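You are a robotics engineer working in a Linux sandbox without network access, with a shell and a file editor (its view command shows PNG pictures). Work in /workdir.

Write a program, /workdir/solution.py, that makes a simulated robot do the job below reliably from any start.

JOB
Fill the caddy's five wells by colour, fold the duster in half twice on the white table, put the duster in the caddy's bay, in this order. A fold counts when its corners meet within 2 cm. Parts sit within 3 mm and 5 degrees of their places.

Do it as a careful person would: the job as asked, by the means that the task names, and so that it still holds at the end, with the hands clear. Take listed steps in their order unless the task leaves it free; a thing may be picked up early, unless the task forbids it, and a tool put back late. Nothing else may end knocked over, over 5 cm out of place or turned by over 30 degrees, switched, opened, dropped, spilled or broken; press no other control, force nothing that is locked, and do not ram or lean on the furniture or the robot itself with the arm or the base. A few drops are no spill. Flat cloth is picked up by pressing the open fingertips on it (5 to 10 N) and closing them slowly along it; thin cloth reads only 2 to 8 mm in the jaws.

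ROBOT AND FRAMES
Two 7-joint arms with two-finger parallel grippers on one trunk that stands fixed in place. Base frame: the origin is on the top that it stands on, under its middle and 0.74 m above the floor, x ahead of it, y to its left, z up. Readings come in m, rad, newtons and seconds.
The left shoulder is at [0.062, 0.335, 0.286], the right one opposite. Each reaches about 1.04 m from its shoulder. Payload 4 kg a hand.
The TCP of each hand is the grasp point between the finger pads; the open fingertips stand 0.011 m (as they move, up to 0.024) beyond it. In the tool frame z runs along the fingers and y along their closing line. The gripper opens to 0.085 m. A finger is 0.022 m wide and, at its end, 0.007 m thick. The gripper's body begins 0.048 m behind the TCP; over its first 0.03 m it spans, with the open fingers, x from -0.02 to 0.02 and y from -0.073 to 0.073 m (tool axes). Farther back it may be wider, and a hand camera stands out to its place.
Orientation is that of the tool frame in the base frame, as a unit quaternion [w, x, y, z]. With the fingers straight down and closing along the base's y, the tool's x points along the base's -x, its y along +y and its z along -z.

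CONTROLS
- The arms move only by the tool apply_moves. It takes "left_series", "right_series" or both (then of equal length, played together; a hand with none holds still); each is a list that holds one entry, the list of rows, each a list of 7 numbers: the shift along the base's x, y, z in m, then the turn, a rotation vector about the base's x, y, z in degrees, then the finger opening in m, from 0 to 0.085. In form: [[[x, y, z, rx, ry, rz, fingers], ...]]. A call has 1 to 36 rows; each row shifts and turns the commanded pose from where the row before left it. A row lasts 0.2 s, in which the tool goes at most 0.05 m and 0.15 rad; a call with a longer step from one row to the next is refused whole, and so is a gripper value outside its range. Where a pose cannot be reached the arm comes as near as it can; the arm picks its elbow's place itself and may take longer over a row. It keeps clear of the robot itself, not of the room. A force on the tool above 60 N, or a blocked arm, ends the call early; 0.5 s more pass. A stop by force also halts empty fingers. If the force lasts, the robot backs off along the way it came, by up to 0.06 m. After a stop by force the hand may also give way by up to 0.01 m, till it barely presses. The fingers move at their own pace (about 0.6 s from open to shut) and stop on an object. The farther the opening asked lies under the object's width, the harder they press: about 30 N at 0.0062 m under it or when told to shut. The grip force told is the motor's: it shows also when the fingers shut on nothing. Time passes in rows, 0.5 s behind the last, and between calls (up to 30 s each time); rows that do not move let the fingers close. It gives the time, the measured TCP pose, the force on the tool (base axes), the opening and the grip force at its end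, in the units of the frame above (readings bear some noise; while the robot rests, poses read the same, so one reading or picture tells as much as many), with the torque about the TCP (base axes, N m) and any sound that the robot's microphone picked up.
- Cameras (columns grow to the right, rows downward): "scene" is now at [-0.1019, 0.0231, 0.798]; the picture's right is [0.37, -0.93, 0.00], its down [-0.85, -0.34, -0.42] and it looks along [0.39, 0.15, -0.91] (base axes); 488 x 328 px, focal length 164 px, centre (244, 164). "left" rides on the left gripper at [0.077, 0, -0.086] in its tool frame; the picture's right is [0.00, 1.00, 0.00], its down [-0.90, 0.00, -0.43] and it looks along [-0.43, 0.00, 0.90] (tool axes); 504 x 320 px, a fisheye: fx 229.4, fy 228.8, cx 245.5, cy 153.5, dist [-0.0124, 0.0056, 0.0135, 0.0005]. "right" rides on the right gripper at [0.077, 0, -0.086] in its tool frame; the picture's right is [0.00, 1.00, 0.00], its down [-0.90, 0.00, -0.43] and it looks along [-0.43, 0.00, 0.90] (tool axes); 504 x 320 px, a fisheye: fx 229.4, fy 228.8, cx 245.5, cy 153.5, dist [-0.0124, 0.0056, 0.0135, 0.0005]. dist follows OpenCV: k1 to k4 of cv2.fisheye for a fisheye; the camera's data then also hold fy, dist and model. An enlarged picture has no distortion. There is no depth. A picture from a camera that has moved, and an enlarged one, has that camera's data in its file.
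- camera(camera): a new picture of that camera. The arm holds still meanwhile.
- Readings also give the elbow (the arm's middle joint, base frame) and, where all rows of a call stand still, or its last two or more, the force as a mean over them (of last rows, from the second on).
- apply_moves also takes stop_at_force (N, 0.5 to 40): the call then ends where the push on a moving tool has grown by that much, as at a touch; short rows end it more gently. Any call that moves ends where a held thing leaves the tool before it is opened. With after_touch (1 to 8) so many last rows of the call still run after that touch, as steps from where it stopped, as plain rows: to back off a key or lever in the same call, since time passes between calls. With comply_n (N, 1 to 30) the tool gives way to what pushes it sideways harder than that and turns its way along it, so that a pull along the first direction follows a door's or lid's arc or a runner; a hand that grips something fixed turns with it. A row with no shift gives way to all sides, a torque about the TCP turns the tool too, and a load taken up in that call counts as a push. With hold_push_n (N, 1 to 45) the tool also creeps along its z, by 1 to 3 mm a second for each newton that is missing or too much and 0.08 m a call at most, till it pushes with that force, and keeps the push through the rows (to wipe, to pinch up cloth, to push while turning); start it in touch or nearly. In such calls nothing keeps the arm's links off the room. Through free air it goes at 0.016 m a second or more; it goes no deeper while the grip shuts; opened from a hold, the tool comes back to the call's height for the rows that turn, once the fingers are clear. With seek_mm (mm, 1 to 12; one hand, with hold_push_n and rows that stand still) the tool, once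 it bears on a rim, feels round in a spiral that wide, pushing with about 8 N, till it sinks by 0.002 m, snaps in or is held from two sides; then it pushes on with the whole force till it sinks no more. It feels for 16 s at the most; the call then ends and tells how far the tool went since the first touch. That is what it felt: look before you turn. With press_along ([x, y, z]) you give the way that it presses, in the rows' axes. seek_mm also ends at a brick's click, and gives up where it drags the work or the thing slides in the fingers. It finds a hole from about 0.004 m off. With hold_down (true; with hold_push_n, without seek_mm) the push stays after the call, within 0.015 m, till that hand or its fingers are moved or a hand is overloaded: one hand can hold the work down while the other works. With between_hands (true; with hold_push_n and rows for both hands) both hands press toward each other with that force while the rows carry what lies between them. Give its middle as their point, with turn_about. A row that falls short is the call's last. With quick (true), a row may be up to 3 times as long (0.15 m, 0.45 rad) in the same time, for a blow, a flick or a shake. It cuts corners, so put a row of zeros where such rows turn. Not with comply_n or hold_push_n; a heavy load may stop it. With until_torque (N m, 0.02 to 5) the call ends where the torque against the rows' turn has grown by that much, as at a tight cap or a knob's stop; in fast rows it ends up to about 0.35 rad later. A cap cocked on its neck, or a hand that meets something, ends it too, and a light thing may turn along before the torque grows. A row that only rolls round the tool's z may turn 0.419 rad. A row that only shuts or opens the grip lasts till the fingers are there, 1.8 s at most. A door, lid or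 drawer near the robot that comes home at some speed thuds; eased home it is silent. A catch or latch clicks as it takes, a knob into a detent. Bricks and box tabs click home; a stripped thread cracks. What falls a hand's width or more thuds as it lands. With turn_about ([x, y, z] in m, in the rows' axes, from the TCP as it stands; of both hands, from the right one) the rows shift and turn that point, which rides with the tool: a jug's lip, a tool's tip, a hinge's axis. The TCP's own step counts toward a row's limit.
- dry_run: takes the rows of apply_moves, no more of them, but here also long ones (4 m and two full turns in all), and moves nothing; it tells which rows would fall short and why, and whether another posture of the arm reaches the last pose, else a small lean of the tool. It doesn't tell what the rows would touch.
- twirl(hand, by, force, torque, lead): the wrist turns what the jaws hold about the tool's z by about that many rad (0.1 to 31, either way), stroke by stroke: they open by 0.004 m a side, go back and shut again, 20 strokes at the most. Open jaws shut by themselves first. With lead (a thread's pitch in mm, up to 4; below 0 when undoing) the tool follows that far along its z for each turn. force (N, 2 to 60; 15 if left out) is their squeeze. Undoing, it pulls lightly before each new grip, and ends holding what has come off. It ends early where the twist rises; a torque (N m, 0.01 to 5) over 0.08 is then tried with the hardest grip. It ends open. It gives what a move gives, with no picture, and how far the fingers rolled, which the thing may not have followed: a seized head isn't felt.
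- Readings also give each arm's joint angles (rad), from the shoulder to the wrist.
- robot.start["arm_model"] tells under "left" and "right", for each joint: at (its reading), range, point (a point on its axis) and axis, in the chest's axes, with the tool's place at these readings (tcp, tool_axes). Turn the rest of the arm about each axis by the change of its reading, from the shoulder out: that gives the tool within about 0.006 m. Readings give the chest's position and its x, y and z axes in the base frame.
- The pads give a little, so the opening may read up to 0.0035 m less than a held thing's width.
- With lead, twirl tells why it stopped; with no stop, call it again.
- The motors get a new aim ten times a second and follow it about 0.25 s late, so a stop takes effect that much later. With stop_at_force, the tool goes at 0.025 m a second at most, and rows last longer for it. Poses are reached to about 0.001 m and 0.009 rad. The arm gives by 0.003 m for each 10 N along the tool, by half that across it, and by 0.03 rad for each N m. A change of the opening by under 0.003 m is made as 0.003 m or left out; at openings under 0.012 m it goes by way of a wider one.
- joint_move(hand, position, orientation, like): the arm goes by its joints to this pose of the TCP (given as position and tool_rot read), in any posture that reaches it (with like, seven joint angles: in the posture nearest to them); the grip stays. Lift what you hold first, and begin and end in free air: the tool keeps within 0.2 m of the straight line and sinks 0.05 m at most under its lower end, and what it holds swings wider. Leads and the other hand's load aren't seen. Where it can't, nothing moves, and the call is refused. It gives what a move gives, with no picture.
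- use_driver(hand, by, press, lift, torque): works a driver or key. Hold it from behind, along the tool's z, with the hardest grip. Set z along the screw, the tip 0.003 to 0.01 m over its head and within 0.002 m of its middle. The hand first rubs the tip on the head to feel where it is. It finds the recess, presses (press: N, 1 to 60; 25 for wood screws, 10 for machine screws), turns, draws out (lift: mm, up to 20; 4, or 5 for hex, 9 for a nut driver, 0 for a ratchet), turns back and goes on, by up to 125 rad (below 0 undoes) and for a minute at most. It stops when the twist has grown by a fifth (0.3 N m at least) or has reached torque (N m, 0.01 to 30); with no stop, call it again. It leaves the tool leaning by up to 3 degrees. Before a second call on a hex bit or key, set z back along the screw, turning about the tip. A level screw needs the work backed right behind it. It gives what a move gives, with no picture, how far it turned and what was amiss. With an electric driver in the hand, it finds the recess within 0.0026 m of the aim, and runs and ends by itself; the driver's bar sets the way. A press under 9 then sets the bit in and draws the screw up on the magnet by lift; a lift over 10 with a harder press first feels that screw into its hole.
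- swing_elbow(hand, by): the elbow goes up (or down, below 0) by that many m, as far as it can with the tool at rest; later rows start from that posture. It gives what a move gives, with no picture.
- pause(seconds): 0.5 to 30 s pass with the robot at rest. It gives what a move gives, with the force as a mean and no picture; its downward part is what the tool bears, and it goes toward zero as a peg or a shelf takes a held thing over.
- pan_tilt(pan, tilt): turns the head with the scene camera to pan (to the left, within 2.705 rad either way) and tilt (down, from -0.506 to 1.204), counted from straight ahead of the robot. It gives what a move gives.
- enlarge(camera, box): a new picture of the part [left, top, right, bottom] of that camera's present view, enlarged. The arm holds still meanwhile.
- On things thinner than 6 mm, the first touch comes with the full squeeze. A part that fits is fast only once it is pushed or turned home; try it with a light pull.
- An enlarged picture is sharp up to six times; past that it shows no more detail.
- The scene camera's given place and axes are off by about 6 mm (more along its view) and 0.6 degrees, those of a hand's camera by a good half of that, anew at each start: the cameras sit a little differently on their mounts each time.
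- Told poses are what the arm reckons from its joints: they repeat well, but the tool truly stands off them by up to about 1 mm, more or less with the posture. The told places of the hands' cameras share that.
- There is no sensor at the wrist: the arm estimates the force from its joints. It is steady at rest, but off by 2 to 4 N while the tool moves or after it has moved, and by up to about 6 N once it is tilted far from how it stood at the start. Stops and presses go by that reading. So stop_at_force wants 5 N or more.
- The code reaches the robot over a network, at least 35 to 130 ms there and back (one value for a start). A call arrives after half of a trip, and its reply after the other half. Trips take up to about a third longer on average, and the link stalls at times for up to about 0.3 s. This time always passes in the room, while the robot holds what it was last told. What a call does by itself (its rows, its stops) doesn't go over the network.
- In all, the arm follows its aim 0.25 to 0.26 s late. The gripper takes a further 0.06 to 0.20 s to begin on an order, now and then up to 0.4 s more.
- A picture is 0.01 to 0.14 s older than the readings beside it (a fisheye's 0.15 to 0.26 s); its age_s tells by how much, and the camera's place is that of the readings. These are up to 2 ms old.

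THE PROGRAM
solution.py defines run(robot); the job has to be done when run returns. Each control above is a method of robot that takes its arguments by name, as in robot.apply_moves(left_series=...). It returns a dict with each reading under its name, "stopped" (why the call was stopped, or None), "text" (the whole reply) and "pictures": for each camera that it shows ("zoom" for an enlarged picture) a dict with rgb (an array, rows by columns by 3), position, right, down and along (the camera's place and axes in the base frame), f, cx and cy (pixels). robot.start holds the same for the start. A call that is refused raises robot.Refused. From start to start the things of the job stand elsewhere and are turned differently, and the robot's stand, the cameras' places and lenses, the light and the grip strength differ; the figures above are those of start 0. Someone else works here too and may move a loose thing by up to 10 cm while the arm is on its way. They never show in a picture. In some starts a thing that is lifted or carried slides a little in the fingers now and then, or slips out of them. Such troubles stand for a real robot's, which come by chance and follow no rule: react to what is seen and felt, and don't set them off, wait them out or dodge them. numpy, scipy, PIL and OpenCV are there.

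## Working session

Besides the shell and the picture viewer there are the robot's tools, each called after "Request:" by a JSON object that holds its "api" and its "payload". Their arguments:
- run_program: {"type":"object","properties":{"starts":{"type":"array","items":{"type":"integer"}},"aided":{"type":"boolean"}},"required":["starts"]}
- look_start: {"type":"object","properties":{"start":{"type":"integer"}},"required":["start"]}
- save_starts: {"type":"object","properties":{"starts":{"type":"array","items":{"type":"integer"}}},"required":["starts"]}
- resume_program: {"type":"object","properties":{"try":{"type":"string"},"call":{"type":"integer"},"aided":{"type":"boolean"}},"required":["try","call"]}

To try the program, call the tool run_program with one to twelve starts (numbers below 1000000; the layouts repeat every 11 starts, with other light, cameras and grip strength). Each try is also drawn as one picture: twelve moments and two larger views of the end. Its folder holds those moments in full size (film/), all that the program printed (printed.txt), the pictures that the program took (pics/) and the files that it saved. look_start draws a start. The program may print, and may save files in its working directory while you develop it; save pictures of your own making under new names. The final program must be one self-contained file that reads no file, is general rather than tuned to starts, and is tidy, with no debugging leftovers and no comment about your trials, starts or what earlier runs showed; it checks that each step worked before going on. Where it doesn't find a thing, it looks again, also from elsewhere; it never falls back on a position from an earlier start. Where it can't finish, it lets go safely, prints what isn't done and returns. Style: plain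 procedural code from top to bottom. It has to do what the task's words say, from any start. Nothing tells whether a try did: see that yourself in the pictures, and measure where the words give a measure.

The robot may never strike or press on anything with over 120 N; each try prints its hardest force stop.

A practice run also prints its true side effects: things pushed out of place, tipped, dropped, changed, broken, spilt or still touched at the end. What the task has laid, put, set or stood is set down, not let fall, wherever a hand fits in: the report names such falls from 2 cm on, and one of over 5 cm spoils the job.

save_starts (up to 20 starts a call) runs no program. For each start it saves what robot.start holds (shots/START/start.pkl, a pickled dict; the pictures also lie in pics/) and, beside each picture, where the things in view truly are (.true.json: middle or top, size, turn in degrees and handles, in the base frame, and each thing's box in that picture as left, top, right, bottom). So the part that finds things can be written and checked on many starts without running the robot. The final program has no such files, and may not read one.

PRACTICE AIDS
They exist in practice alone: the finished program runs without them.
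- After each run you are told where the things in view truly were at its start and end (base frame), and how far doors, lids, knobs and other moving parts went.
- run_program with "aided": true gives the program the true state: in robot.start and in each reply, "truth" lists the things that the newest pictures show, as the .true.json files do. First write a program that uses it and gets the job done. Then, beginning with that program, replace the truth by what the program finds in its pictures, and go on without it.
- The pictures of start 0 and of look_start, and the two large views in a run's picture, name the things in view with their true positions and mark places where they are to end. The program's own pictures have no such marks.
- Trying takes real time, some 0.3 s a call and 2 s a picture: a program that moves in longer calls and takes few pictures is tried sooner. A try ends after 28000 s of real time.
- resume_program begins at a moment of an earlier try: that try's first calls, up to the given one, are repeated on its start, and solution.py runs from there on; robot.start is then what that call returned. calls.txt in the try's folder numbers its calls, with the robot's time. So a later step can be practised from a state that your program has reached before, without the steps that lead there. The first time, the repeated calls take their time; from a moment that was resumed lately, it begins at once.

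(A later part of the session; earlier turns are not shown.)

```bash
cd /workdir && sed -n 1,290p src/i_fold.py
```

```text
# ---------------------------------------------------------------- spreading the duster
# A site is a place to pinch: its spot, the heading from the outer finger to the inner one, which stays
# where it is, the turn that lines the pinch up afterwards, and whether it takes a corner.


def end_site(seen, run, sign, angle):
    """The site nearest to a stretch of hem's first (sign 1) or last end (-1) that closes at angle to the hem, or None."""
    points, ways, free = run["points"][::sign], sign * run["ways"][::sign], run["free"][::sign]
    tips = [corner["tip"] for corner in seen["corners"] if corner["clear"] > 0.8 and np.linalg.norm(corner["tip"] - points[0]) < 0.035
            and corner["inward"] @ toward(heading(ways[0]) + 45 * sign) > 0.9]
    extra = int(np.linalg.norm(points[0] - tips[0]) / PACE) if tips else 0
    if tips:
        points = np.vstack([np.linspace(tips[0], points[0], extra, endpoint=False), points])
        ways, free = np.pad(ways, ((extra, 0), (0, 0)), "edge"), np.pad(free, (extra, 0), "edge")
    along, inward = PINCH * toward(angle)
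    count = int(along / PACE)
    first, inside = (4, 0.009) if tips and angle == 45 else (8 if tips else 5, 0.015)
    for k in range(first, len(points) - count - 4):
        if free[k - 4:k + count + 5].min() > 0.025 + inward:
            way, closing = ways[k + count // 2], heading(ways[k + count // 2]) + sign * angle
            return {"spot": points[k] + (inside if k < 6 else 0.015) * sign * left_of(way) + PINCH / 2 * toward(closing), "closing": closing, "way": way,
                    "corner": bool(tips) and k < 12, "start": (k - extra) * PACE, "used": along, "angle": angle}
    return None


def hem_holds(seen, runs):
    """Pairs of sites on one stretch of hem, with the span of cloth between them, the most promising first."""
    holds = []
    for run in runs:
        ends = ([end_site(seen, run, sign, angle) for angle in (0, 20, 45)] for sign in (1, -1))
        options = []
        for a, b in itertools.product(*([site for site in sites if site] for sites in ends)):
            length, chord = len(run["points"]) * PACE - a["start"] - b["start"], b["spot"] - a["spot"]
            span = min(length - a["used"] - b["used"] - 0.006, np.linalg.norm(chord) + 0.01)
            merit = length + sum(0.08 * site["corner"] - 0.0003 * abs(site["angle"] - 45 * site["corner"]) for site in (a, b))
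            if span > (0.115 if a["corner"] or b["corner"] else 0.15):
                sites = [dict(site, twist=wrap(heading(sign * chord) - heading(site["way"]))) for site, sign in ((a, 1), (b, -1))]
                options.append((merit, sites, span))
        holds += sorted(options, key=lambda hold: -hold[0])[:3]
    return [hold[1:] for hold in sorted(holds, key=lambda hold: -hold[0])]


def corner_holds(seen):
    """Pairs of sites at two neighbouring corners, with the span of cloth between them; first those from which whole sides hang."""
    cloth, holds = seen["places"][seen["patch"]], []
    for pair in itertools.permutations(clear_corners(seen), 2):
        chord = pair[1]["tip"] - pair[0]["tip"]
        twists = [wrap(heading(chord) + angle - heading(corner["inward"])) for corner, angle in zip(pair, (45, 135))]
        if 0.26 < np.linalg.norm(chord) < 0.325 and np.abs(twists).max() < 25:
            sites = [{"spot": corner["tip"] + (INSET + PINCH / 2) * corner["inward"], "closing": heading(corner["inward"]),
                      "corner": True, "twist": twist, "angle": "C"} for corner, twist in zip(pair, twists)]
            sides = [cloth[np.abs((cloth - corner["tip"]) @ unit(chord)) < 0.03] - corner["tip"] for corner in pair]
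            merit = min((side @ left_of(unit(chord))).max() for side in sides)
            holds.append((merit - 0.05 * all(near_any(corner, S["laid by"]) for corner in pair), sites, SIDE - 0.081))
    return [hold[1:] for hold in sorted(holds, key=lambda hold: -hold[0])]


def rim_holds(seen, corners):
    """Pairs of sites at one of the corners and far from it on the duster's rim, with the span of cloth between them."""
    inner, shade = (ndimage.distance_transform_edt(seen["patch"]) * FINE > 0.012) * 1.0, ndimage.gaussian_filter(seen["shade"], 1)
    holds = []
    for (rank, corner), length in itertools.product(enumerate(corners), (0.24, 0.21)):
        first, offs = corner["tip"] + (INSET + 0.002 if "clear" in corner else 0.022) * corner["inward"], np.arange(-60, 61, 2)
        rays = first + np.arange(0.03, length, 0.002)[:, None, None] * toward(heading(corner["inward"]) + offs).T
        shades = read_map(seen, shade, rays)
        offs = offs[(read_map(seen, inner, rays).min(0) > 0.5) & (np.abs(shades[2:] - shades[:-2]).max(0) < 0.16)]
        for off, order in ((offs[0], 1), (offs[-1], -1)) if len(offs) else ():
            closing = heading(corner["inward"]) + off
            sites = [{"spot": first + PINCH / 2 * toward(closing), "closing": closing, "corner": True, "twist": 0},
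                     {"spot": first + (length - PINCH / 2) * toward(closing), "closing": closing + 180, "corner": False, "twist": 0}]
            holds.append((length - 0.002 * off * order - 0.1 * rank, sites[::order], length - 2 * PINCH - 0.006))
    return [hold[1:] for hold in sorted(holds, key=lambda hold: -hold[0])]


def clear_corners(seen):
    """The corners that show well enough to be pinched, the best first."""
    return sorted((corner for corner in seen["corners"] if corner["clear"] > 0.85 and corner["depth"] > 0.04),
                  key=lambda corner: -corner["clear"] - 0.15 * corner["bare"] - 4 * min(corner["depth"], 0.06))


def ends_of(seen):
    """The two ends of the duster as it lies, where its corners tend to be, the more pointed one first."""
    cloth, outline = seen["places"][seen["patch"]], outline_of(seen)[0][::4]
    apart = np.linalg.norm(outline[:, None] - outline, axis=2)
    tips = outline[list(np.unravel_index(np.argmax(apart), apart.shape))]
    near = [cloth[np.linalg.norm(cloth - tip, axis=1) < 0.07] for tip in tips]
    return [{"tip": tips[k], "inward": unit(near[k].mean(0) - tips[k]), "depth": 0.056, "bare": 1.0}
            for k in np.argsort([len(points) for points in near])]


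def near_any(corner, spots):
    return any(np.linalg.norm(corner["tip"] - spot) < 0.08 for spot in spots)


def single_sites(seen, runs):
    """Sites by which one hand can draw the duster out: corners and ends, then hem, then the cloth round its middle."""
    corners = sorted(clear_corners(seen) + ends_of(seen), key=lambda corner: corner["bare"] < 0.6 or near_any(corner, S["laid by"]))
    sites = [{"spot": corner["tip"] + (INSET + PINCH / 2 if "clear" in corner else 0.04) * corner["inward"], "closing": heading(corner["inward"]),
              "corner": True, "end": "clear" not in corner} for corner in corners]
    ends = [end_site(seen, run, sign, 0) for run in sorted(runs, key=lambda run: -len(run["points"])) for sign in (1, -1)]
    sites += sorted((site for site in ends if site), key=lambda site: not site["corner"])
    cloth = seen["places"][ndimage.binary_erosion(seen["patch"], iterations=12)]
    middle = cloth.mean(0)
    long, short = np.linalg.svd(cloth[::20] - middle, full_matrices=False)[2]
    for way in (long, -long, short, -short):
        spot = cloth[np.argmin(np.linalg.norm(cloth - middle - 0.7 * ((cloth - middle) @ way).max() * way, axis=1))]
        sites += [{"spot": spot, "closing": heading(-way) + turn, "corner": False} for turn in (90, 0)]
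    return [dict(site, twist=0) for site in sites]


def tried(sites):
    """Whether these sites have been tried in vain since the duster was last laid."""
    return any(len(earlier) == len(sites) and all(np.linalg.norm(a["spot"] - b["spot"]) < 0.01 and abs(wrap(a["closing"] - b["closing"])) < 20
                                                  for a, b in zip(earlier, sites)) for earlier in S["tried"])


def lay_by(seen, lay, sites, span=None):
    """Pinches the duster at one or two sites, lets it hang and draws it out on the table; tells if there was a way to try."""
    def as_held(grips):
        held = {hand: changed(pose, (*PINCH / 2 * jaw_line(pose, site["closing"]), 0, site["twist"]), opening=0.0)
                for (hand, pose), site in zip(grips.items(), sites)}
        return spanned(held, span) if span else held

    leads, liked = [heading(sites[0]["spot"] - seen["places"][seen["patch"]].mean(0))], kite_headings
    if span:
        leads, liked = [heading(sites[1]["spot"] - sites[0]["spot"]) - 90], lambda grips: S["edges"][0][1] + np.array([0, 90])
    for slack, leans in ((0, (0,)), (20, (0,)), (0, (-20, 0, 20)))[:4 - len(sites)]:
        choices = pinch_choices(*((site["spot"], site["closing"], PINCH) for site in sites), slack=slack, leans=leans)
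        choices = [(grips, as_held(grips)) for grips in choices]
        choices = [(grips, held) for grips, held in choices if not span or gap_between(held).min() > 0.012]
        plan = plan_lay([held for _, held in choices], leads, lay, liked) if choices else None
        if plan:
            break
    else:
        return False
    grips = next(grips for grips, held in choices if held is plan["grips"])
    inward = {hand: jaw_line(pose, site["closing"]) for (hand, pose), site in zip(grips.items(), sites)}
    trace("sites", [(site["spot"].round(3).tolist(), round(site["closing"]), site.get("angle", "e" if site.get("end") else "r" if span else None), site["corner"], round(site["twist"])) for site in sites], span, slack, leans, "OVER" if lay is OVER_EDGE else "")
    S["tried"].append(sites)
    sweeps = {hand: -0.02 * site["corner"] * inward[hand] for hand, site in zip(grips, sites)}
    if pinch(grips, seen, 10, {hand: PINCH / 2 * way for hand, way in inward.items()}, sweeps=sweeps):
        S["shares"] = S["shares"] + [share_open(seen)] if span else []
        if follow(plan):
            S["tried"].clear()
    at_corner = [hand for hand, site in zip(grips, sites) if site["corner"] and holding(hand) and S["aim"][hand][2] < 0.06]
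    others = [hand for hand in grips if hand not in at_corner and S["aim"][hand][2] < 0.06]
    if others:
        move_together({hand: changed(S["aim"][hand], z=min(S["aim"][hand][2], 0.038)) for hand in others})
        let_go(*others, opening=0.03)
    if at_corner:
        unpinch({hand: -turned(inward[hand], S["aim"][hand][3] - grips[hand][3]) for hand in at_corner}, 0.07, 0.012)
    return True


def spread(seen):
    """Makes one move toward a flat duster: by two places on its rim while that opens it further, else by one."""
    runs, shares, ends = hem_runs(seen), S["shares"] + [share_open(seen)], ends_of(seen)
    patience = 5 if shares[-1] > 0.85 else 3
    holds = []
    if len(shares) <= patience or max(shares[-patience:]) > max(shares[:-patience]) + 0.03:
        corners = [corner for corner in clear_corners(seen) if corner["bare"] > 0.6]
        if np.linalg.norm(ends[0]["tip"] - ends[1]["tip"]) > 0.35:
            corners += [end for end in ends if not near_any(end, [corner["tip"] for corner in corners])]
        corners.sort(key=lambda corner: not near_any(corner, S["laid by"]))
        pairs = corner_holds(seen)
        holds = [(OVER_EDGE, *hold) for hold in pairs]
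        for sites, span in pairs + hem_holds(seen, runs)[:9] + (rim_holds(seen, corners)[:8] if shares[-1] > 0.3 else []):
            holds += [(lay, sites, span) for lay in (OVER_EDGE, SHEET if all(site["corner"] for site in sites) else FLAPPING)]
    holds += [(KITE, [site]) for site in single_sites(seen, runs)]
    if not any(lay_by(seen, *hold) for hold in holds if not tried(hold[1])):
        if not S["tried"]:
            raise Stuck("the duster can't be pinched where it lies")
        S["tried"].clear()


# ---------------------------------------------------------------- folding the duster

def plan_first_fold(seen, corners):
    """The plan to lift a flat duster by the middles of two facing edges and lay it doubled, or None.

    The pinches sit a little in the half that ends on top, which has the shorter way round the fold.
    """
    for lay in (STRIP_OVER_EDGE, STRIP):
        plans = []
        for a, b in creases_of(seen, np.array([corner["tip"] for corner in corners])):
            leads, span = heading(b["spot"] - a["spot"]) + np.array([90, -90]), np.linalg.norm(b["spot"] - a["spot"]) - 0.03
            choices = pinch_choices(*((edge["spot"] + 0.016 * edge["inward"], leads[0], 0.04) for edge in (a, b)))
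            plan = plan_lay(choices, leads, lay, lambda grips: [0, 180])
            if plan:
                shift = -0.003 * turned(plan["way"], -plan["turn"])
                plans.append(dict(plan, stops=[spanned(stop, span) for stop in plan["stops"]],
                                  grips={hand: changed(pose, shift) for hand, pose in plan["grips"].items()}))
        if plans:
            return min(plans, key=lambda plan: plan["cost"])
    return None


def first_fold(seen, plan):
    """Makes the first fold; gives the way that its back faces, or None."""
    if pinch(plan["grips"], seen, 7) and follow(plan):
        let_go(*HANDS)
        return {"way": plan["way"]}
    return None


# The table's edge gives room for a finger under the cloth, so that a hand can take all its layers by their faces.
END_BITE, CORNER_BITE = 0.016, 0.024  # how far in from an edge and from a corner's tip the fingertips are set
DRAWN_IN = 0.01  # about how much more cloth the jaws draw in as they shut

# The fingertips' way from one end of the doubled duster to the other: share, height, how far the hand is tipped back, opening.
OVER_THE_FOLD = ((0.0, 0.02, 55, 0), (0.055, 0.042, 45, 0), (0.17, 0.072, 25, 0), (0.34, 0.112, 10, 0), (0.5, 0.135, 0, 0),
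                 (0.64, 0.108, -15, 0), (0.77, 0.073, -30, 0), (0.88, 0.046, -45, 0), (1.0, 0.02, -55, 0), (1.0, 0.02, -55, 0.016))


def edgewise(spot, z, yaw, lean, out, tilt, opening):
    """The pose of that yaw and lean, tipped so that its wrist leads along out, whose lower fingertip stands at spot and z."""
    pose, tip = make_pose(spot, z, yaw, lean, opening=opening), tipping(out, tilt)
    pose = oriented(pose, tip @ axes_of(pose))
    pose[:3] -= tip @ at(np.sign(tilt) * out * opening / 2, 0) + (0.024 - 0.013 * (opening / OPEN) ** 2) * axes_of(pose)[:, 2]
    return pose


def at_brink(spot, out):
    """Where, on the line through spot along out, a fingertip that points back along it just clears the table's edge."""
    brink, inland = min(S["edges"], key=lambda edge: out @ toward(edge[1]))
    room = 0.006 + 0.011 * abs(out @ toward(inland + 90)) - (brink - spot) @ toward(inland)
    return spot + out * room / max(-out @ toward(inland), 0.1)


def clear_at_brink(hand, poses):
    """Whether the hand can take the poses, clear of things and, but for its fingers, of the table."""
    centres, radii = balls_at(poses)
    gaps = np.hypot(np.maximum(beyond_edges(centres), 0), np.maximum(centres[..., 2], 0)) - radii
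    return gaps[:, 6:].min() > 0.004 and fits(hand, poses, obstacles(duster=False), 0.05)


def face_grips(edge, out, bite, least_tilt):
    """The ways to take by its faces, about bite deep, cloth whose edge stands out over the table's toward out."""
    spot = at_brink(edge, out)
    if beyond_edges(spot + 0.01 * out) - beyond_edges(spot) < 0.007 or not -0.004 < (edge - spot) @ out - bite < 0.009:
        return
    for tilt, lean, hand, turn in itertools.product(range(55, least_tilt - 1, -10), (0, -15, 15), (S["near"], other(S["near"])), (90, -90)):
        yaw = wound(hand, edgewise(spot, 0, heading(out) + turn, lean, out, 0, 0))[3]
        reach = [edgewise(spot + off * out, z, yaw, lean, out, tilt, 0.08)
                 for off, z in ((bite + 0.012, 0.05), (bite + 0.012, -0.04), (0, -0.04), (0, 0.002))]
        if posture(hand, np.array(reach))[2].min() > 0.05 and clear_at_brink(hand, through(reach[0], reach[1:])):
            shut = np.array([edgewise(spot, 0.002, yaw, lean, out, tilt, opening) for opening in (*np.linspace(0.07, 0.014, 7), 0)])
            if clear_at_brink(hand, shut):
                yield {"hand": hand, "spot": spot, "out": out, "yaw": yaw, "lean": lean, "tilt": tilt, "reach": reach, "shut": shut}


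def take_by_faces(seen, grip):
    """Makes the grip at the table's edge, if the duster still lies as seen; tells whether the jaws hold it."""
    hand = grip["hand"]
    park(other(hand))
    if not (travel(hand, grip["reach"][0]) and unmoved(seen)):
        return False
    if move(hand, *grip["reach"][1:], step=0.025):
        peek("under", hand)
        play({hand: grip["shut"]})
        rest(1.0)
        trace("taken", width(hand))
        peek("taken", hand)
        if holding(hand):
            return True
    move(hand, changed(S["aim"][hand], opening=0.08), *grip["reach"][1::-1], step=0.025)
    return False


def slide_to_brink(seen, corners, table_edge, edges, suits):
    """Slides the duster until one of its edges (place, way out, bite) stands over the table's and its corners suit.

    Gives where its corners then ought to be, or None if there is no way.
    """
    (brink, inland), goals = table_edge, []
    for (edge, out, bite), aside, slant in itertools.product(edges, np.arange(-0.2, 0.21, 0.01), (0, -12, 12, -25, 25)):
        turn = wrap(inland + slant + 180 - heading(out))
        spot = at_brink(brink + aside * left_of(toward(inland)), turned(out, turn))
        goals.append((spot + turned(corners.mean(0) - edge + bite * out, turn), turn, 0.004 * abs(slant)))
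    return slide(seen, corners, goals, suits)


def ends_of_strip(corners):
    """The two ends of the doubled duster, each as the place to hold it, the way out and the bite."""
    ends = 0.58 * corners[[2, 3]] + 0.42 * corners[[1, 0]]
    return [(ends[k], unit(ends[k] - ends[1 - k]), END_BITE) for k in (0, 1)]


def over_the_fold(grip, taken, corners):
    """The stops by which the grip, made while the doubled duster's corners lay at taken, lays its end on the other one."""
```

```bash
cd /workdir && sed -n 290,540p src/i_fold.py; cat src/z_run.py dev/hook.py
```

```text
    """The stops by which the grip, made while the doubled duster's corners lay at taken, lays its end on the other one."""
    (before, out_before, _), (end, out, _), (far, _, _) = ends_of_strip(taken)[grip["end"]], *ends_of_strip(corners)[::1 - 2 * grip["end"]]
    offset = turned(grip["spot"] - before, heading(out) - heading(out_before))
    start, goal = end + offset, far + offset + (0.005 - 2 * offset @ out) * out
    turn = wrap(heading(corners[1] - corners[2]) + heading(corners[0] - corners[3]) - heading(out) - heading(out_before) - 180)
    scale = np.linalg.norm(goal - start) / 0.266
    return [edgewise(start + share * (goal - start), z * scale, grip["yaw"] + share * turn, grip["lean"], turned(grip["out"], share * turn),
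                     np.clip(tilt, -grip["ahead"], grip["tilt"]), opening) for share, z, tilt, opening in OVER_THE_FOLD]


def drawn_back(pose):
    return changed(pose, -0.04 * axes_of(pose)[:, 2])


def plan_second_fold(corners, least_tilt=45):
    """The grip at the table's edge by which one end of the doubled duster can be laid on the other, or None."""
    for k, end in enumerate(ends_of_strip(corners)):
        for ahead, grip in itertools.product(range(55, least_tilt - 11, -10), face_grips(*end, least_tilt)):
            grip, taken = dict(grip, end=k, ahead=ahead), corners + DRAWN_IN * end[1]
            stops = over_the_fold(grip, taken, taken)
            if clear_at_brink(grip["hand"], through(grip["shut"][-1], stops + [drawn_back(stops[-1])])):
                return grip
    return None


def second_fold(seen, corners, grip):
    """Lays one end of the doubled duster on the other, watching how far the lower half is dragged along.

    Gives the way that its back then faces and which of the back's corners is the closed one, or None.
    """
    hand, out = grip["hand"], grip["out"]
    trace("second", hand, grip["spot"], out, grip["tilt"], grip["lean"], grip["ahead"])
    if not take_by_faces(seen, grip):
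        return None
    taken = dragged(corners + DRAWN_IN * out, out)
    if not (move(hand, *over_the_fold(grip, taken, taken)[:5], step=0.015) and holding(hand)):
        return None
    stops = over_the_fold(grip, taken, dragged(taken, out))
    if not (move(hand, *stops[5:-1], step=0.012) and holding(hand)):
        return None
    glance("over")
    move(hand, *stops[-1:] * 3, drawn_back(stops[-1]), step=0.012)
    return {"way": out, "closed": int((corners[0] - corners[3]) @ left_of(out) > 0)}


def neat(seen, way, folds):
    """The corners of the duster, its back facing way, if it lies neatly folded that many times; else None."""
    corners = folded_corners(seen, way)
    if corners is None:
        return None
    sides = sides_of(corners)
    trace("neat", folds, sides, share_open(seen))
    over = sides - np.array([SIDE / folds, SIDE / 2] * 2)
    return corners if -0.025 < over.min() and over.max() < 0.02 else None


# ---------------------------------------------------------------- into the bay

# The fingertips' way up from the table's edge: how far out, how high, and how far the hand is tipped.
FROM_BRINK = ((0.0, 0.03, 55), (-0.015, 0.08, 45), (-0.05, 0.14, 25), (-0.11, 0.215, 0))
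# Their way along a diagonal of the bay: how far the held corners are past its middle, how high, and how far the hand is tipped ahead.
ONTO_BAY = ((-0.075, 0.221, 0), (-0.074, 0.181, 10), (-0.023, 0.147, 20), (0.031, 0.095, 35), (0.068, 0.048, 45), (0.102, 0.027, 45))
BESIDE = 0.052  # how far beside the free corners the far hand holds the pack to pass it on


def holds_on_pack(corners, closed):
    """Where the pack is held (place, way out, bite): at its free corners, or beside them where only the far hand reaches an edge."""
    tip, sides = corners[closed - 2], [unit(corners[closed - 2] - corners[closed - k]) for k in (1, 3)]
    if len(S["edges"]) > 1:
        return [(tip, unit(sum(sides)), CORNER_BITE)]
    return [(tip - BESIDE * along, out, END_BITE) for along, out in (sides, sides[::-1])]


def way_into_bay(pose, bite):
    """The way and the stops by which the near hand, from which the pack hangs in pose, lays it in the bay; None if there is none."""
    hand, (middle, (along, away)) = S["near"], bay_frame()
    options = []
    for way, turn, most in itertools.product((unit(away + along), unit(away - along), unit(along - away), unit(-along - away)), (90, -90), (45, 35)):
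        yaw = wound(hand, edgewise(middle, 0.1, heading(way) + turn, pose[4], way, 0, 0))[3]
        stops = [edgewise(middle + (ahead - bite) * way, z, yaw, pose[4], way, min(tilt, most), 0.0) for ahead, z, tilt in ONTO_BAY]
        poses = through(stops[0], stops[1:] + [drawn_back(stops[-1])])
        if fits(hand, np.vstack([stops[0], poses]), obstacles(duster=False), 0.04, 0.005) and gap_to_table(poses).min() > 0.01:
            options.append((abs(yaw - pose[3]) + 300 * (way @ away < 0) - 10 * most, way, stops))
    return min(options, key=lambda option: option[0])[1:] if options else None


def passing_on(grip, tip):
    """The poses in which the far hand offers the pack, its free corners up, and the near hand takes them; None if there are none."""
    far, near, out = grip["hand"], S["near"], grip["out"]
    bite, aside = (tip - grip["spot"]) @ out, (tip - grip["spot"]) @ left_of(out)
    beside, things = np.sign(aside) * left_of(out), obstacles(duster=False)
    facing = 90 if near == "left" else -90
    for lean, place, off in itertools.product((15, 30, 45), ((0.33, 0.0), (0.38, 0.0), (0.28, 0.0)), (0, 30, -30)):
        offer = wound(far, edgewise(place, 0.24, grip["yaw"] + facing + off - heading(beside),
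                                    grip["lean"] - 45 * np.sign(toward(grip["yaw"]) @ beside), out, 0, 0))
        shift = np.array([abs(aside) - bite, abs(aside) + bite]) / np.sqrt(2)
        take = wound(near, edgewise(place + shift[0] * toward(facing + off), 0.24 + shift[1] - CORNER_BITE - DRAWN_IN, facing + off, lean, out, 0, 0))
        both = {far: np.array([offer, offer, drawn_back(offer)]), near: np.array([drawn_back(drawn_back(take)), take, take])}
        if (all(fits(hand, poses, things, 0.06) for hand, poses in both.items()) and gap_between(both).min() > 0.004
                and way_into_bay(take, CORNER_BITE + DRAWN_IN)):
            return offer, take
    return None


def plan_carry(corners, closed, least_tilt=35):
    """The grip at the table's edge by which the pack can be taken to the bay, with the stops that lift it; or None."""
    for hold in holds_on_pack(corners, closed):
        for grip in face_grips(*hold, least_tilt):
            hand, out = grip["hand"], grip["out"]
            lift = [edgewise(grip["spot"] + off * out, z, grip["yaw"], grip["lean"], out, min(grip["tilt"], tilt), 0.0) for off, z, tilt in FROM_BRINK]
            if (hand == S["near"]) == (len(S["edges"]) > 1) and clear_at_brink(hand, through(grip["shut"][-1], lift)):
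                if way_into_bay(lift[-1], hold[2] + DRAWN_IN) if hand == S["near"] else passing_on(grip, corners[closed - 2] + DRAWN_IN * out):
                    return dict(grip, lift=lift)
    return None


def carry_pack(hand, goal):
    """Takes the hanging pack to goal, well over the things on the table; tells whether it got there in the jaws."""
    things = obstacles(duster=False)
    things[:, 2] += 0.07 * (things[:, 3] < 0.5)
    arrived = holding(hand) and travel(hand, goal, load=0.215, least=0.24, step=0.025, things=things)
    rest()
    return arrived and holding(hand)


def pass_on(grip, tip):
    """Passes the pack from the far hand to the near one; tells whether that holds it."""
    far, near, poses = grip["hand"], S["near"], passing_on(grip, tip)
    trace("pass", poses)
    if not (poses and carry_pack(far, poses[0])):
        return False
    take = changed(poses[1], opening=0.07)
    if not (travel(near, drawn_back(drawn_back(take)), least=0.3) and move(near, take, step=0.015) and holding(far)):
        return False
    peek("offered", "scene", near)
    move(near, *[changed(take, opening=opening) for opening in (0.05, 0.03, 0.015, 0)])
    rest(1.0)
    trace("passed", width(near))
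    if not holding(near):
        move(near, take, drawn_back(drawn_back(take)), step=0.015)
        return False
    opened = changed(S["aim"][far], opening=0.03)
    move(far, opened, opened, opened, drawn_back(drawn_back(opened)), step=0.015)
    peek("passed", "scene")
    park(far)
    return True


def carry_to_bay(seen, corners, closed, grip):
    """Takes the pack by its free corners and lays it in the bay; gives the way that they face, or None."""
    hand, out = S["near"], grip["out"]
    if not take_by_faces(seen, grip):
        return None
    tip = dragged(corners + DRAWN_IN * out, out)[closed - 2]
    bite = (tip - grip["spot"]) @ out if grip["hand"] == hand else CORNER_BITE + DRAWN_IN
    trace("bite", bite)
    if not (move(grip["hand"], *grip["lift"], step=0.015) and (grip["hand"] == hand or pass_on(grip, tip))):
        return None
    for _ in range(3):
        before, (way, stops) = bay_frame()[0], way_into_bay(S["aim"][hand], bite) or (None, None)
        if not (stops and carry_pack(hand, stops[0])):
            return None
        trace("over the bay", way, width(hand), stops[-1])
        if not follow_caddy(look(hand)) or np.linalg.norm(bay_frame()[0] - before) < 0.005:
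            break
    if not (move(hand, *stops[1:], step=0.015) and holding(hand)):
        return None
    peek("laid", hand)
    opened = changed(stops[-1], opening=0.022)
    off = drawn_back(opened)
    move(hand, opened, opened, opened, off, changed(off, z=0.13), step=0.015)
    return {"way": way}


def see_in_bay():
    """Maps the duster in the bay with the near hand's camera."""
    hand = S["near"]
    if not any(view(hand, at(bay_frame()[0], 0), away, 10, (0, 30, -30, 60, -60)) for away in (0.33, 0.42)):
        raise Stuck("the duster can't be checked in the bay")
    follow_caddy(look(hand))
    middle = bay_frame()[0]
    return map_duster(look(hand, around(middle, 0.17)), around(middle, 0.14)[:, :2], 0.012)


def lies_in_bay(seen, way):
    """Whether the duster lies folded within the bay's walls, its free corners toward way."""
    middle, axes = bay_frame()
    inside = np.all(np.abs((seen["places"][seen["patch"]] - middle) @ axes.T) < BAY / 2 + 0.005, axis=1)
    trace("in bay", inside.mean(), (seen["places"][seen["patch"]].mean(0) - middle) @ axes.T)
    return seen["patch"].any() and neat(seen, way, 2) is not None and inside.mean() > 0.98


def flaw_of(seen, corners):
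    """What keeps the four corners of the open duster from being folded, as a way to mend it; None if nothing does."""
    rough = [corner for corner in corners if corner["lies"] == "rough"]
    if rough:
        return lambda: S["touch-ups"] < 3 and treat(seen, rough, uncurl if S["touch-ups"] == 2 else iron)
    pair, lack = slackest(corners)
    trace("lack", lack, sides_of(np.array([corner["tip"] for corner in corners])))
    return (lambda: stretch(seen, pair, lack + 0.003)) if lack > 0.006 else None


def fold_duster():
    S.update({"heap": np.zeros((0, 4)), "tried": [], "shares": [], "laid by": [], "touch-ups": 0})
    folds, laid, corners = 0, None, None
    for _ in range(120):
        put_down()
        seen = see_duster(0.002 + 0.003 * folds)
        if folds:
            corners = neat(seen, laid["way"], folds) if corners is None else found_again(seen, corners)
        if corners is None:
            folds, own = 0, sheet_corners(seen)
        trace("round", folds, share_open(seen), [] if folds else [corner["lies"] for corner in own])
        if folds == 0:
            shown = len(own) == 4 and all(corner["lies"] != "hidden" for corner in own)
            mend = flaw_of(seen, own) if shown else None
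            if mend and S["touch-ups"] < 8 and mend():
                S["touch-ups"] += 1
                continue
            plan = plan_first_fold(seen, own) if shown and not mend else None
            if plan is None:
                spread(seen)
                S["touch-ups"] = 0
                continue
        else:
            plan = plan_second_fold(corners) if folds == 1 else plan_carry(corners, laid["closed"])
            if plan is None:
                if folds == 1:
                    corners = slide_to_brink(seen, corners, S["edges"][-1], ends_of_strip(corners), lambda tips: plan_second_fold(tips, 55))
                else:
                    corners = slide_to_brink(seen, corners, S["edges"][0], holds_on_pack(corners, laid["closed"]),
                                             lambda tips: plan_carry(tips, laid["closed"], 45))
                if corners is None:
                    raise Stuck("the arms have no room to go on with the folded duster")
                continue
        trace("fold", folds + 1)
        done = first_fold(seen, plan) if folds == 0 else second_fold(seen, corners, plan) if folds == 1 else carry_to_bay(seen, corners, laid["closed"], plan)
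        if done:
            folds, laid, corners, S["shares"] = folds + 1, done, None, []
        if folds == 3:
            seen = see_in_bay()
            if lies_in_bay(seen, laid["way"]):
                put_down()
                return
            folds = 0
            if seen["patch"].any():
                spread(seen)
    raise Stuck("the duster is not folded and in the bay")
# ---------------------------------------------------------------- the job

def begin(robot):
    start = robot.start
    S.clear()
    S.update(robot=robot, now=start, aim={}, shoulder={}, lens={}, white={}, wells={}, loose={}, filled=set(),
             mount={camera: np.zeros(6) for camera in HANDS + ("scene",)},
             tall=np.zeros((0, 4)), heap=np.zeros((0, 4)))
    S["ruled out"] = []
    for hand in HANDS:
        joints = np.array(start["arm_model"][hand]["point"]) + start["chest position"]
        S["shoulder"][hand] = at(joints[0], joints[1, 2])
        S["aim"][hand] = make_pose((0, 0), 0, 0)
        resync(hand)
        S["lens"][hand] = prepare(start["pictures"][hand], hand)
        S["lens"][hand].update(tcp=np.array(start[hand + "_position"]), tool=measured_axes(hand))
    S["white"].clear()


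def run(robot):
    begin(robot)
    try:
        for hand in HANDS:
            now = S["aim"][hand]
            move(hand, changed(now, z=0.39))
            if abs(S["now"][hand + "_joint angles"][2]) > 0.5:
                move(hand, changed(now, (min(0, 0.38 - now[0]), 0), z=0.41))
                unwind(hand)
            park(hand)
        S["now"] = robot.pan_tilt(pan=0.0, tilt=1.2)
        S["lens"]["scene"] = look("scene")
        table = look("scene", [[x, y, 0] for x in (-0.2, 0.8) for y in (-0.75, 0.75)])
        survey_table(table)
        locate_caddy()
        trace("wells", S["wells"])
        calibrate_on_wells()
        trace("wells", S["wells"], S["mount"][S["near"]])
        survey(PARTS)
        find_open_edges(table, calibrate_on_parts())
        fill_wells()
        park(S["near"])
        dump("wells")
        fold_duster()
    except Stuck as trouble:
        print("Not done:", trouble)


# ---- practice only
import time as _time
_LOG = open("log.txt", "w")
_T = {"t": 0, "n": 0, "truth": {}, "t0": _time.time()}
np.set_printoptions(precision=4, suppress=True, linewidth=200)
def trace(*a):
    print("[%d %.0fs]" % (_T["n"], _T["t"]), *[round(float(x), 4) if isinstance(x, (float, np.floating)) else x for x in a], file=_LOG, flush=True)
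class _Robot:
    def __init__(self, robot):
        self._r = robot; self.start = robot.start; self.Refused = robot.Refused
        self._see(robot.start)
    def _see(self, r):
        _T["t"] = r.get("time_s", _T["t"])
        for t in r.get("truth", []) or []:
            old = _T["truth"].get(t["name"])
            _T["truth"][t["name"]] = t
    def __getattr__(self, name):
        def call(**kw):
            try:
                r = getattr(self._r, name)(**kw)
            except self._r.Refused as e:
                trace("REFUSED", name, str(e)[:300]); raise
            _T["n"] += 1
            self._see(r)
            if name == "dry_run":
                if "fall short" in r["text"]: trace("DRY", r["text"][:200])
            elif r.get("stopped") and "stop_at_force" not in kw: trace("STOP", name, r["stopped"][:150])
            elif name == "apply_moves":
                extra = [l for l in r["text"].split("\n") if "short" in l or "sound" in l or "heard" in l]
                if extra: trace("NOTE", extra)
            if name in ("camera", "enlarge") and "truth" in r:
                import json
                with open("truth.jsonl", "a") as f: f.write(json.dumps({"n": _T["n"], "t": _T["t"], "pos": [float(x) for x in list(r["pictures"].values())[0]["position"]], "truth": r["truth"]}) + "\n")
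            return r
        return call
def dump(name):
    import pickle
    def slim(p): return {k: v for k, v in p.items() if k not in ("hsv", "balanced") and k not in HUES}
    d = {k: v for k, v in S.items() if k not in ("robot", "landmarks", "head saw")}
    d["lens"] = {k: slim(v) for k, v in S["lens"].items()}
    d["calls"] = _T["n"]
    pickle.dump(d, open(name + ".pkl", "wb"))
def _note(tag, pic):
    import pickle
    _T["k"] = _T.get("k", 0) + 1
    cv2.imwrite("s%02d_%s.png" % (_T["k"], tag), pic["rgb"][:, :, ::-1])
    t = _T["truth"].get("duster", {})
    c = np.array(t.get("own_corners", np.zeros((4, 3)))); d = np.linalg.norm(c[:, None] - c, axis=2)
    trace("TRUE", _T["k"], tag, (c * 1000).round().astype(int).tolist(), t.get("lies_open"), "dist", np.sort(d[np.triu_indices(4, 1)] * 1000).round().astype(int).tolist())
    pickle.dump((tag, {k: v for k, v in pic.items() if k not in ("hsv", "balanced") and k not in HUES}, t, S["white"].get(pic["camera"])), open("s%02d.pk" % _T["k"], "wb"))
_map_duster = map_duster
def map_duster(pic, spots, z):
    _note("seen" if pic["camera"] == "scene" or z > 0.01 else "side", pic); dump("at%d" % _T["n"]); return _map_duster(pic, spots, z)
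_run = run
def run(robot):
    try:
        _run(_Robot(robot))
    finally:
        dump("end")
        trace("END wall", _time.time() - _T["t0"], "cpu", _time.process_time())
_fold_duster, _see_duster = fold_duster, see_duster
_CAP = 900
def _start():
    import os, re
    m = re.search(r"start(\d+)", os.getcwd())
    return int(m[1]) if m else int(abs(S["shoulder"]["left"][2] + S["edge"] + S["wells"]["red"][0]) * 1e6)
def fold_duster():
    n = _start(); _T["cloth"] = _T["t"]
    S["variant"], S["variant2"] = (n % 2), (n // 2) % 2
    trace("variants", __import__("os").getcwd(), n, S["variant"], S["variant2"])
    _fold_duster()
def see_duster(z=0.002):
    seen = _see_duster(z)
    if _T["t"] - _T.get("cloth", _T["t"]) > _CAP: raise Stuck("practice time is up")
    return seen
def peek(tag, *hands):
    for hand in hands: _note(tag, look(hand))
def true_heights(tips):
    c = np.array(_T["truth"]["duster"]["own_corners"])
    return [c[np.argmin(np.linalg.norm(c[:, :2] - tip, axis=1)), 2] for tip in tips]
def glance(tag):
    if not _T.get("glances"): return
    look("scene")
    trace("GL", tag, (np.array(_T["truth"]["duster"]["own_corners"]) * 1000).round().astype(int).tolist())
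def side_peek():
    if _T.get("glances"): _note("mid", look("scene", [[x, y, z] for x in (0.1, 0.55) for y in (-0.3, 0.3) for z in (0, 0.1)]))
```

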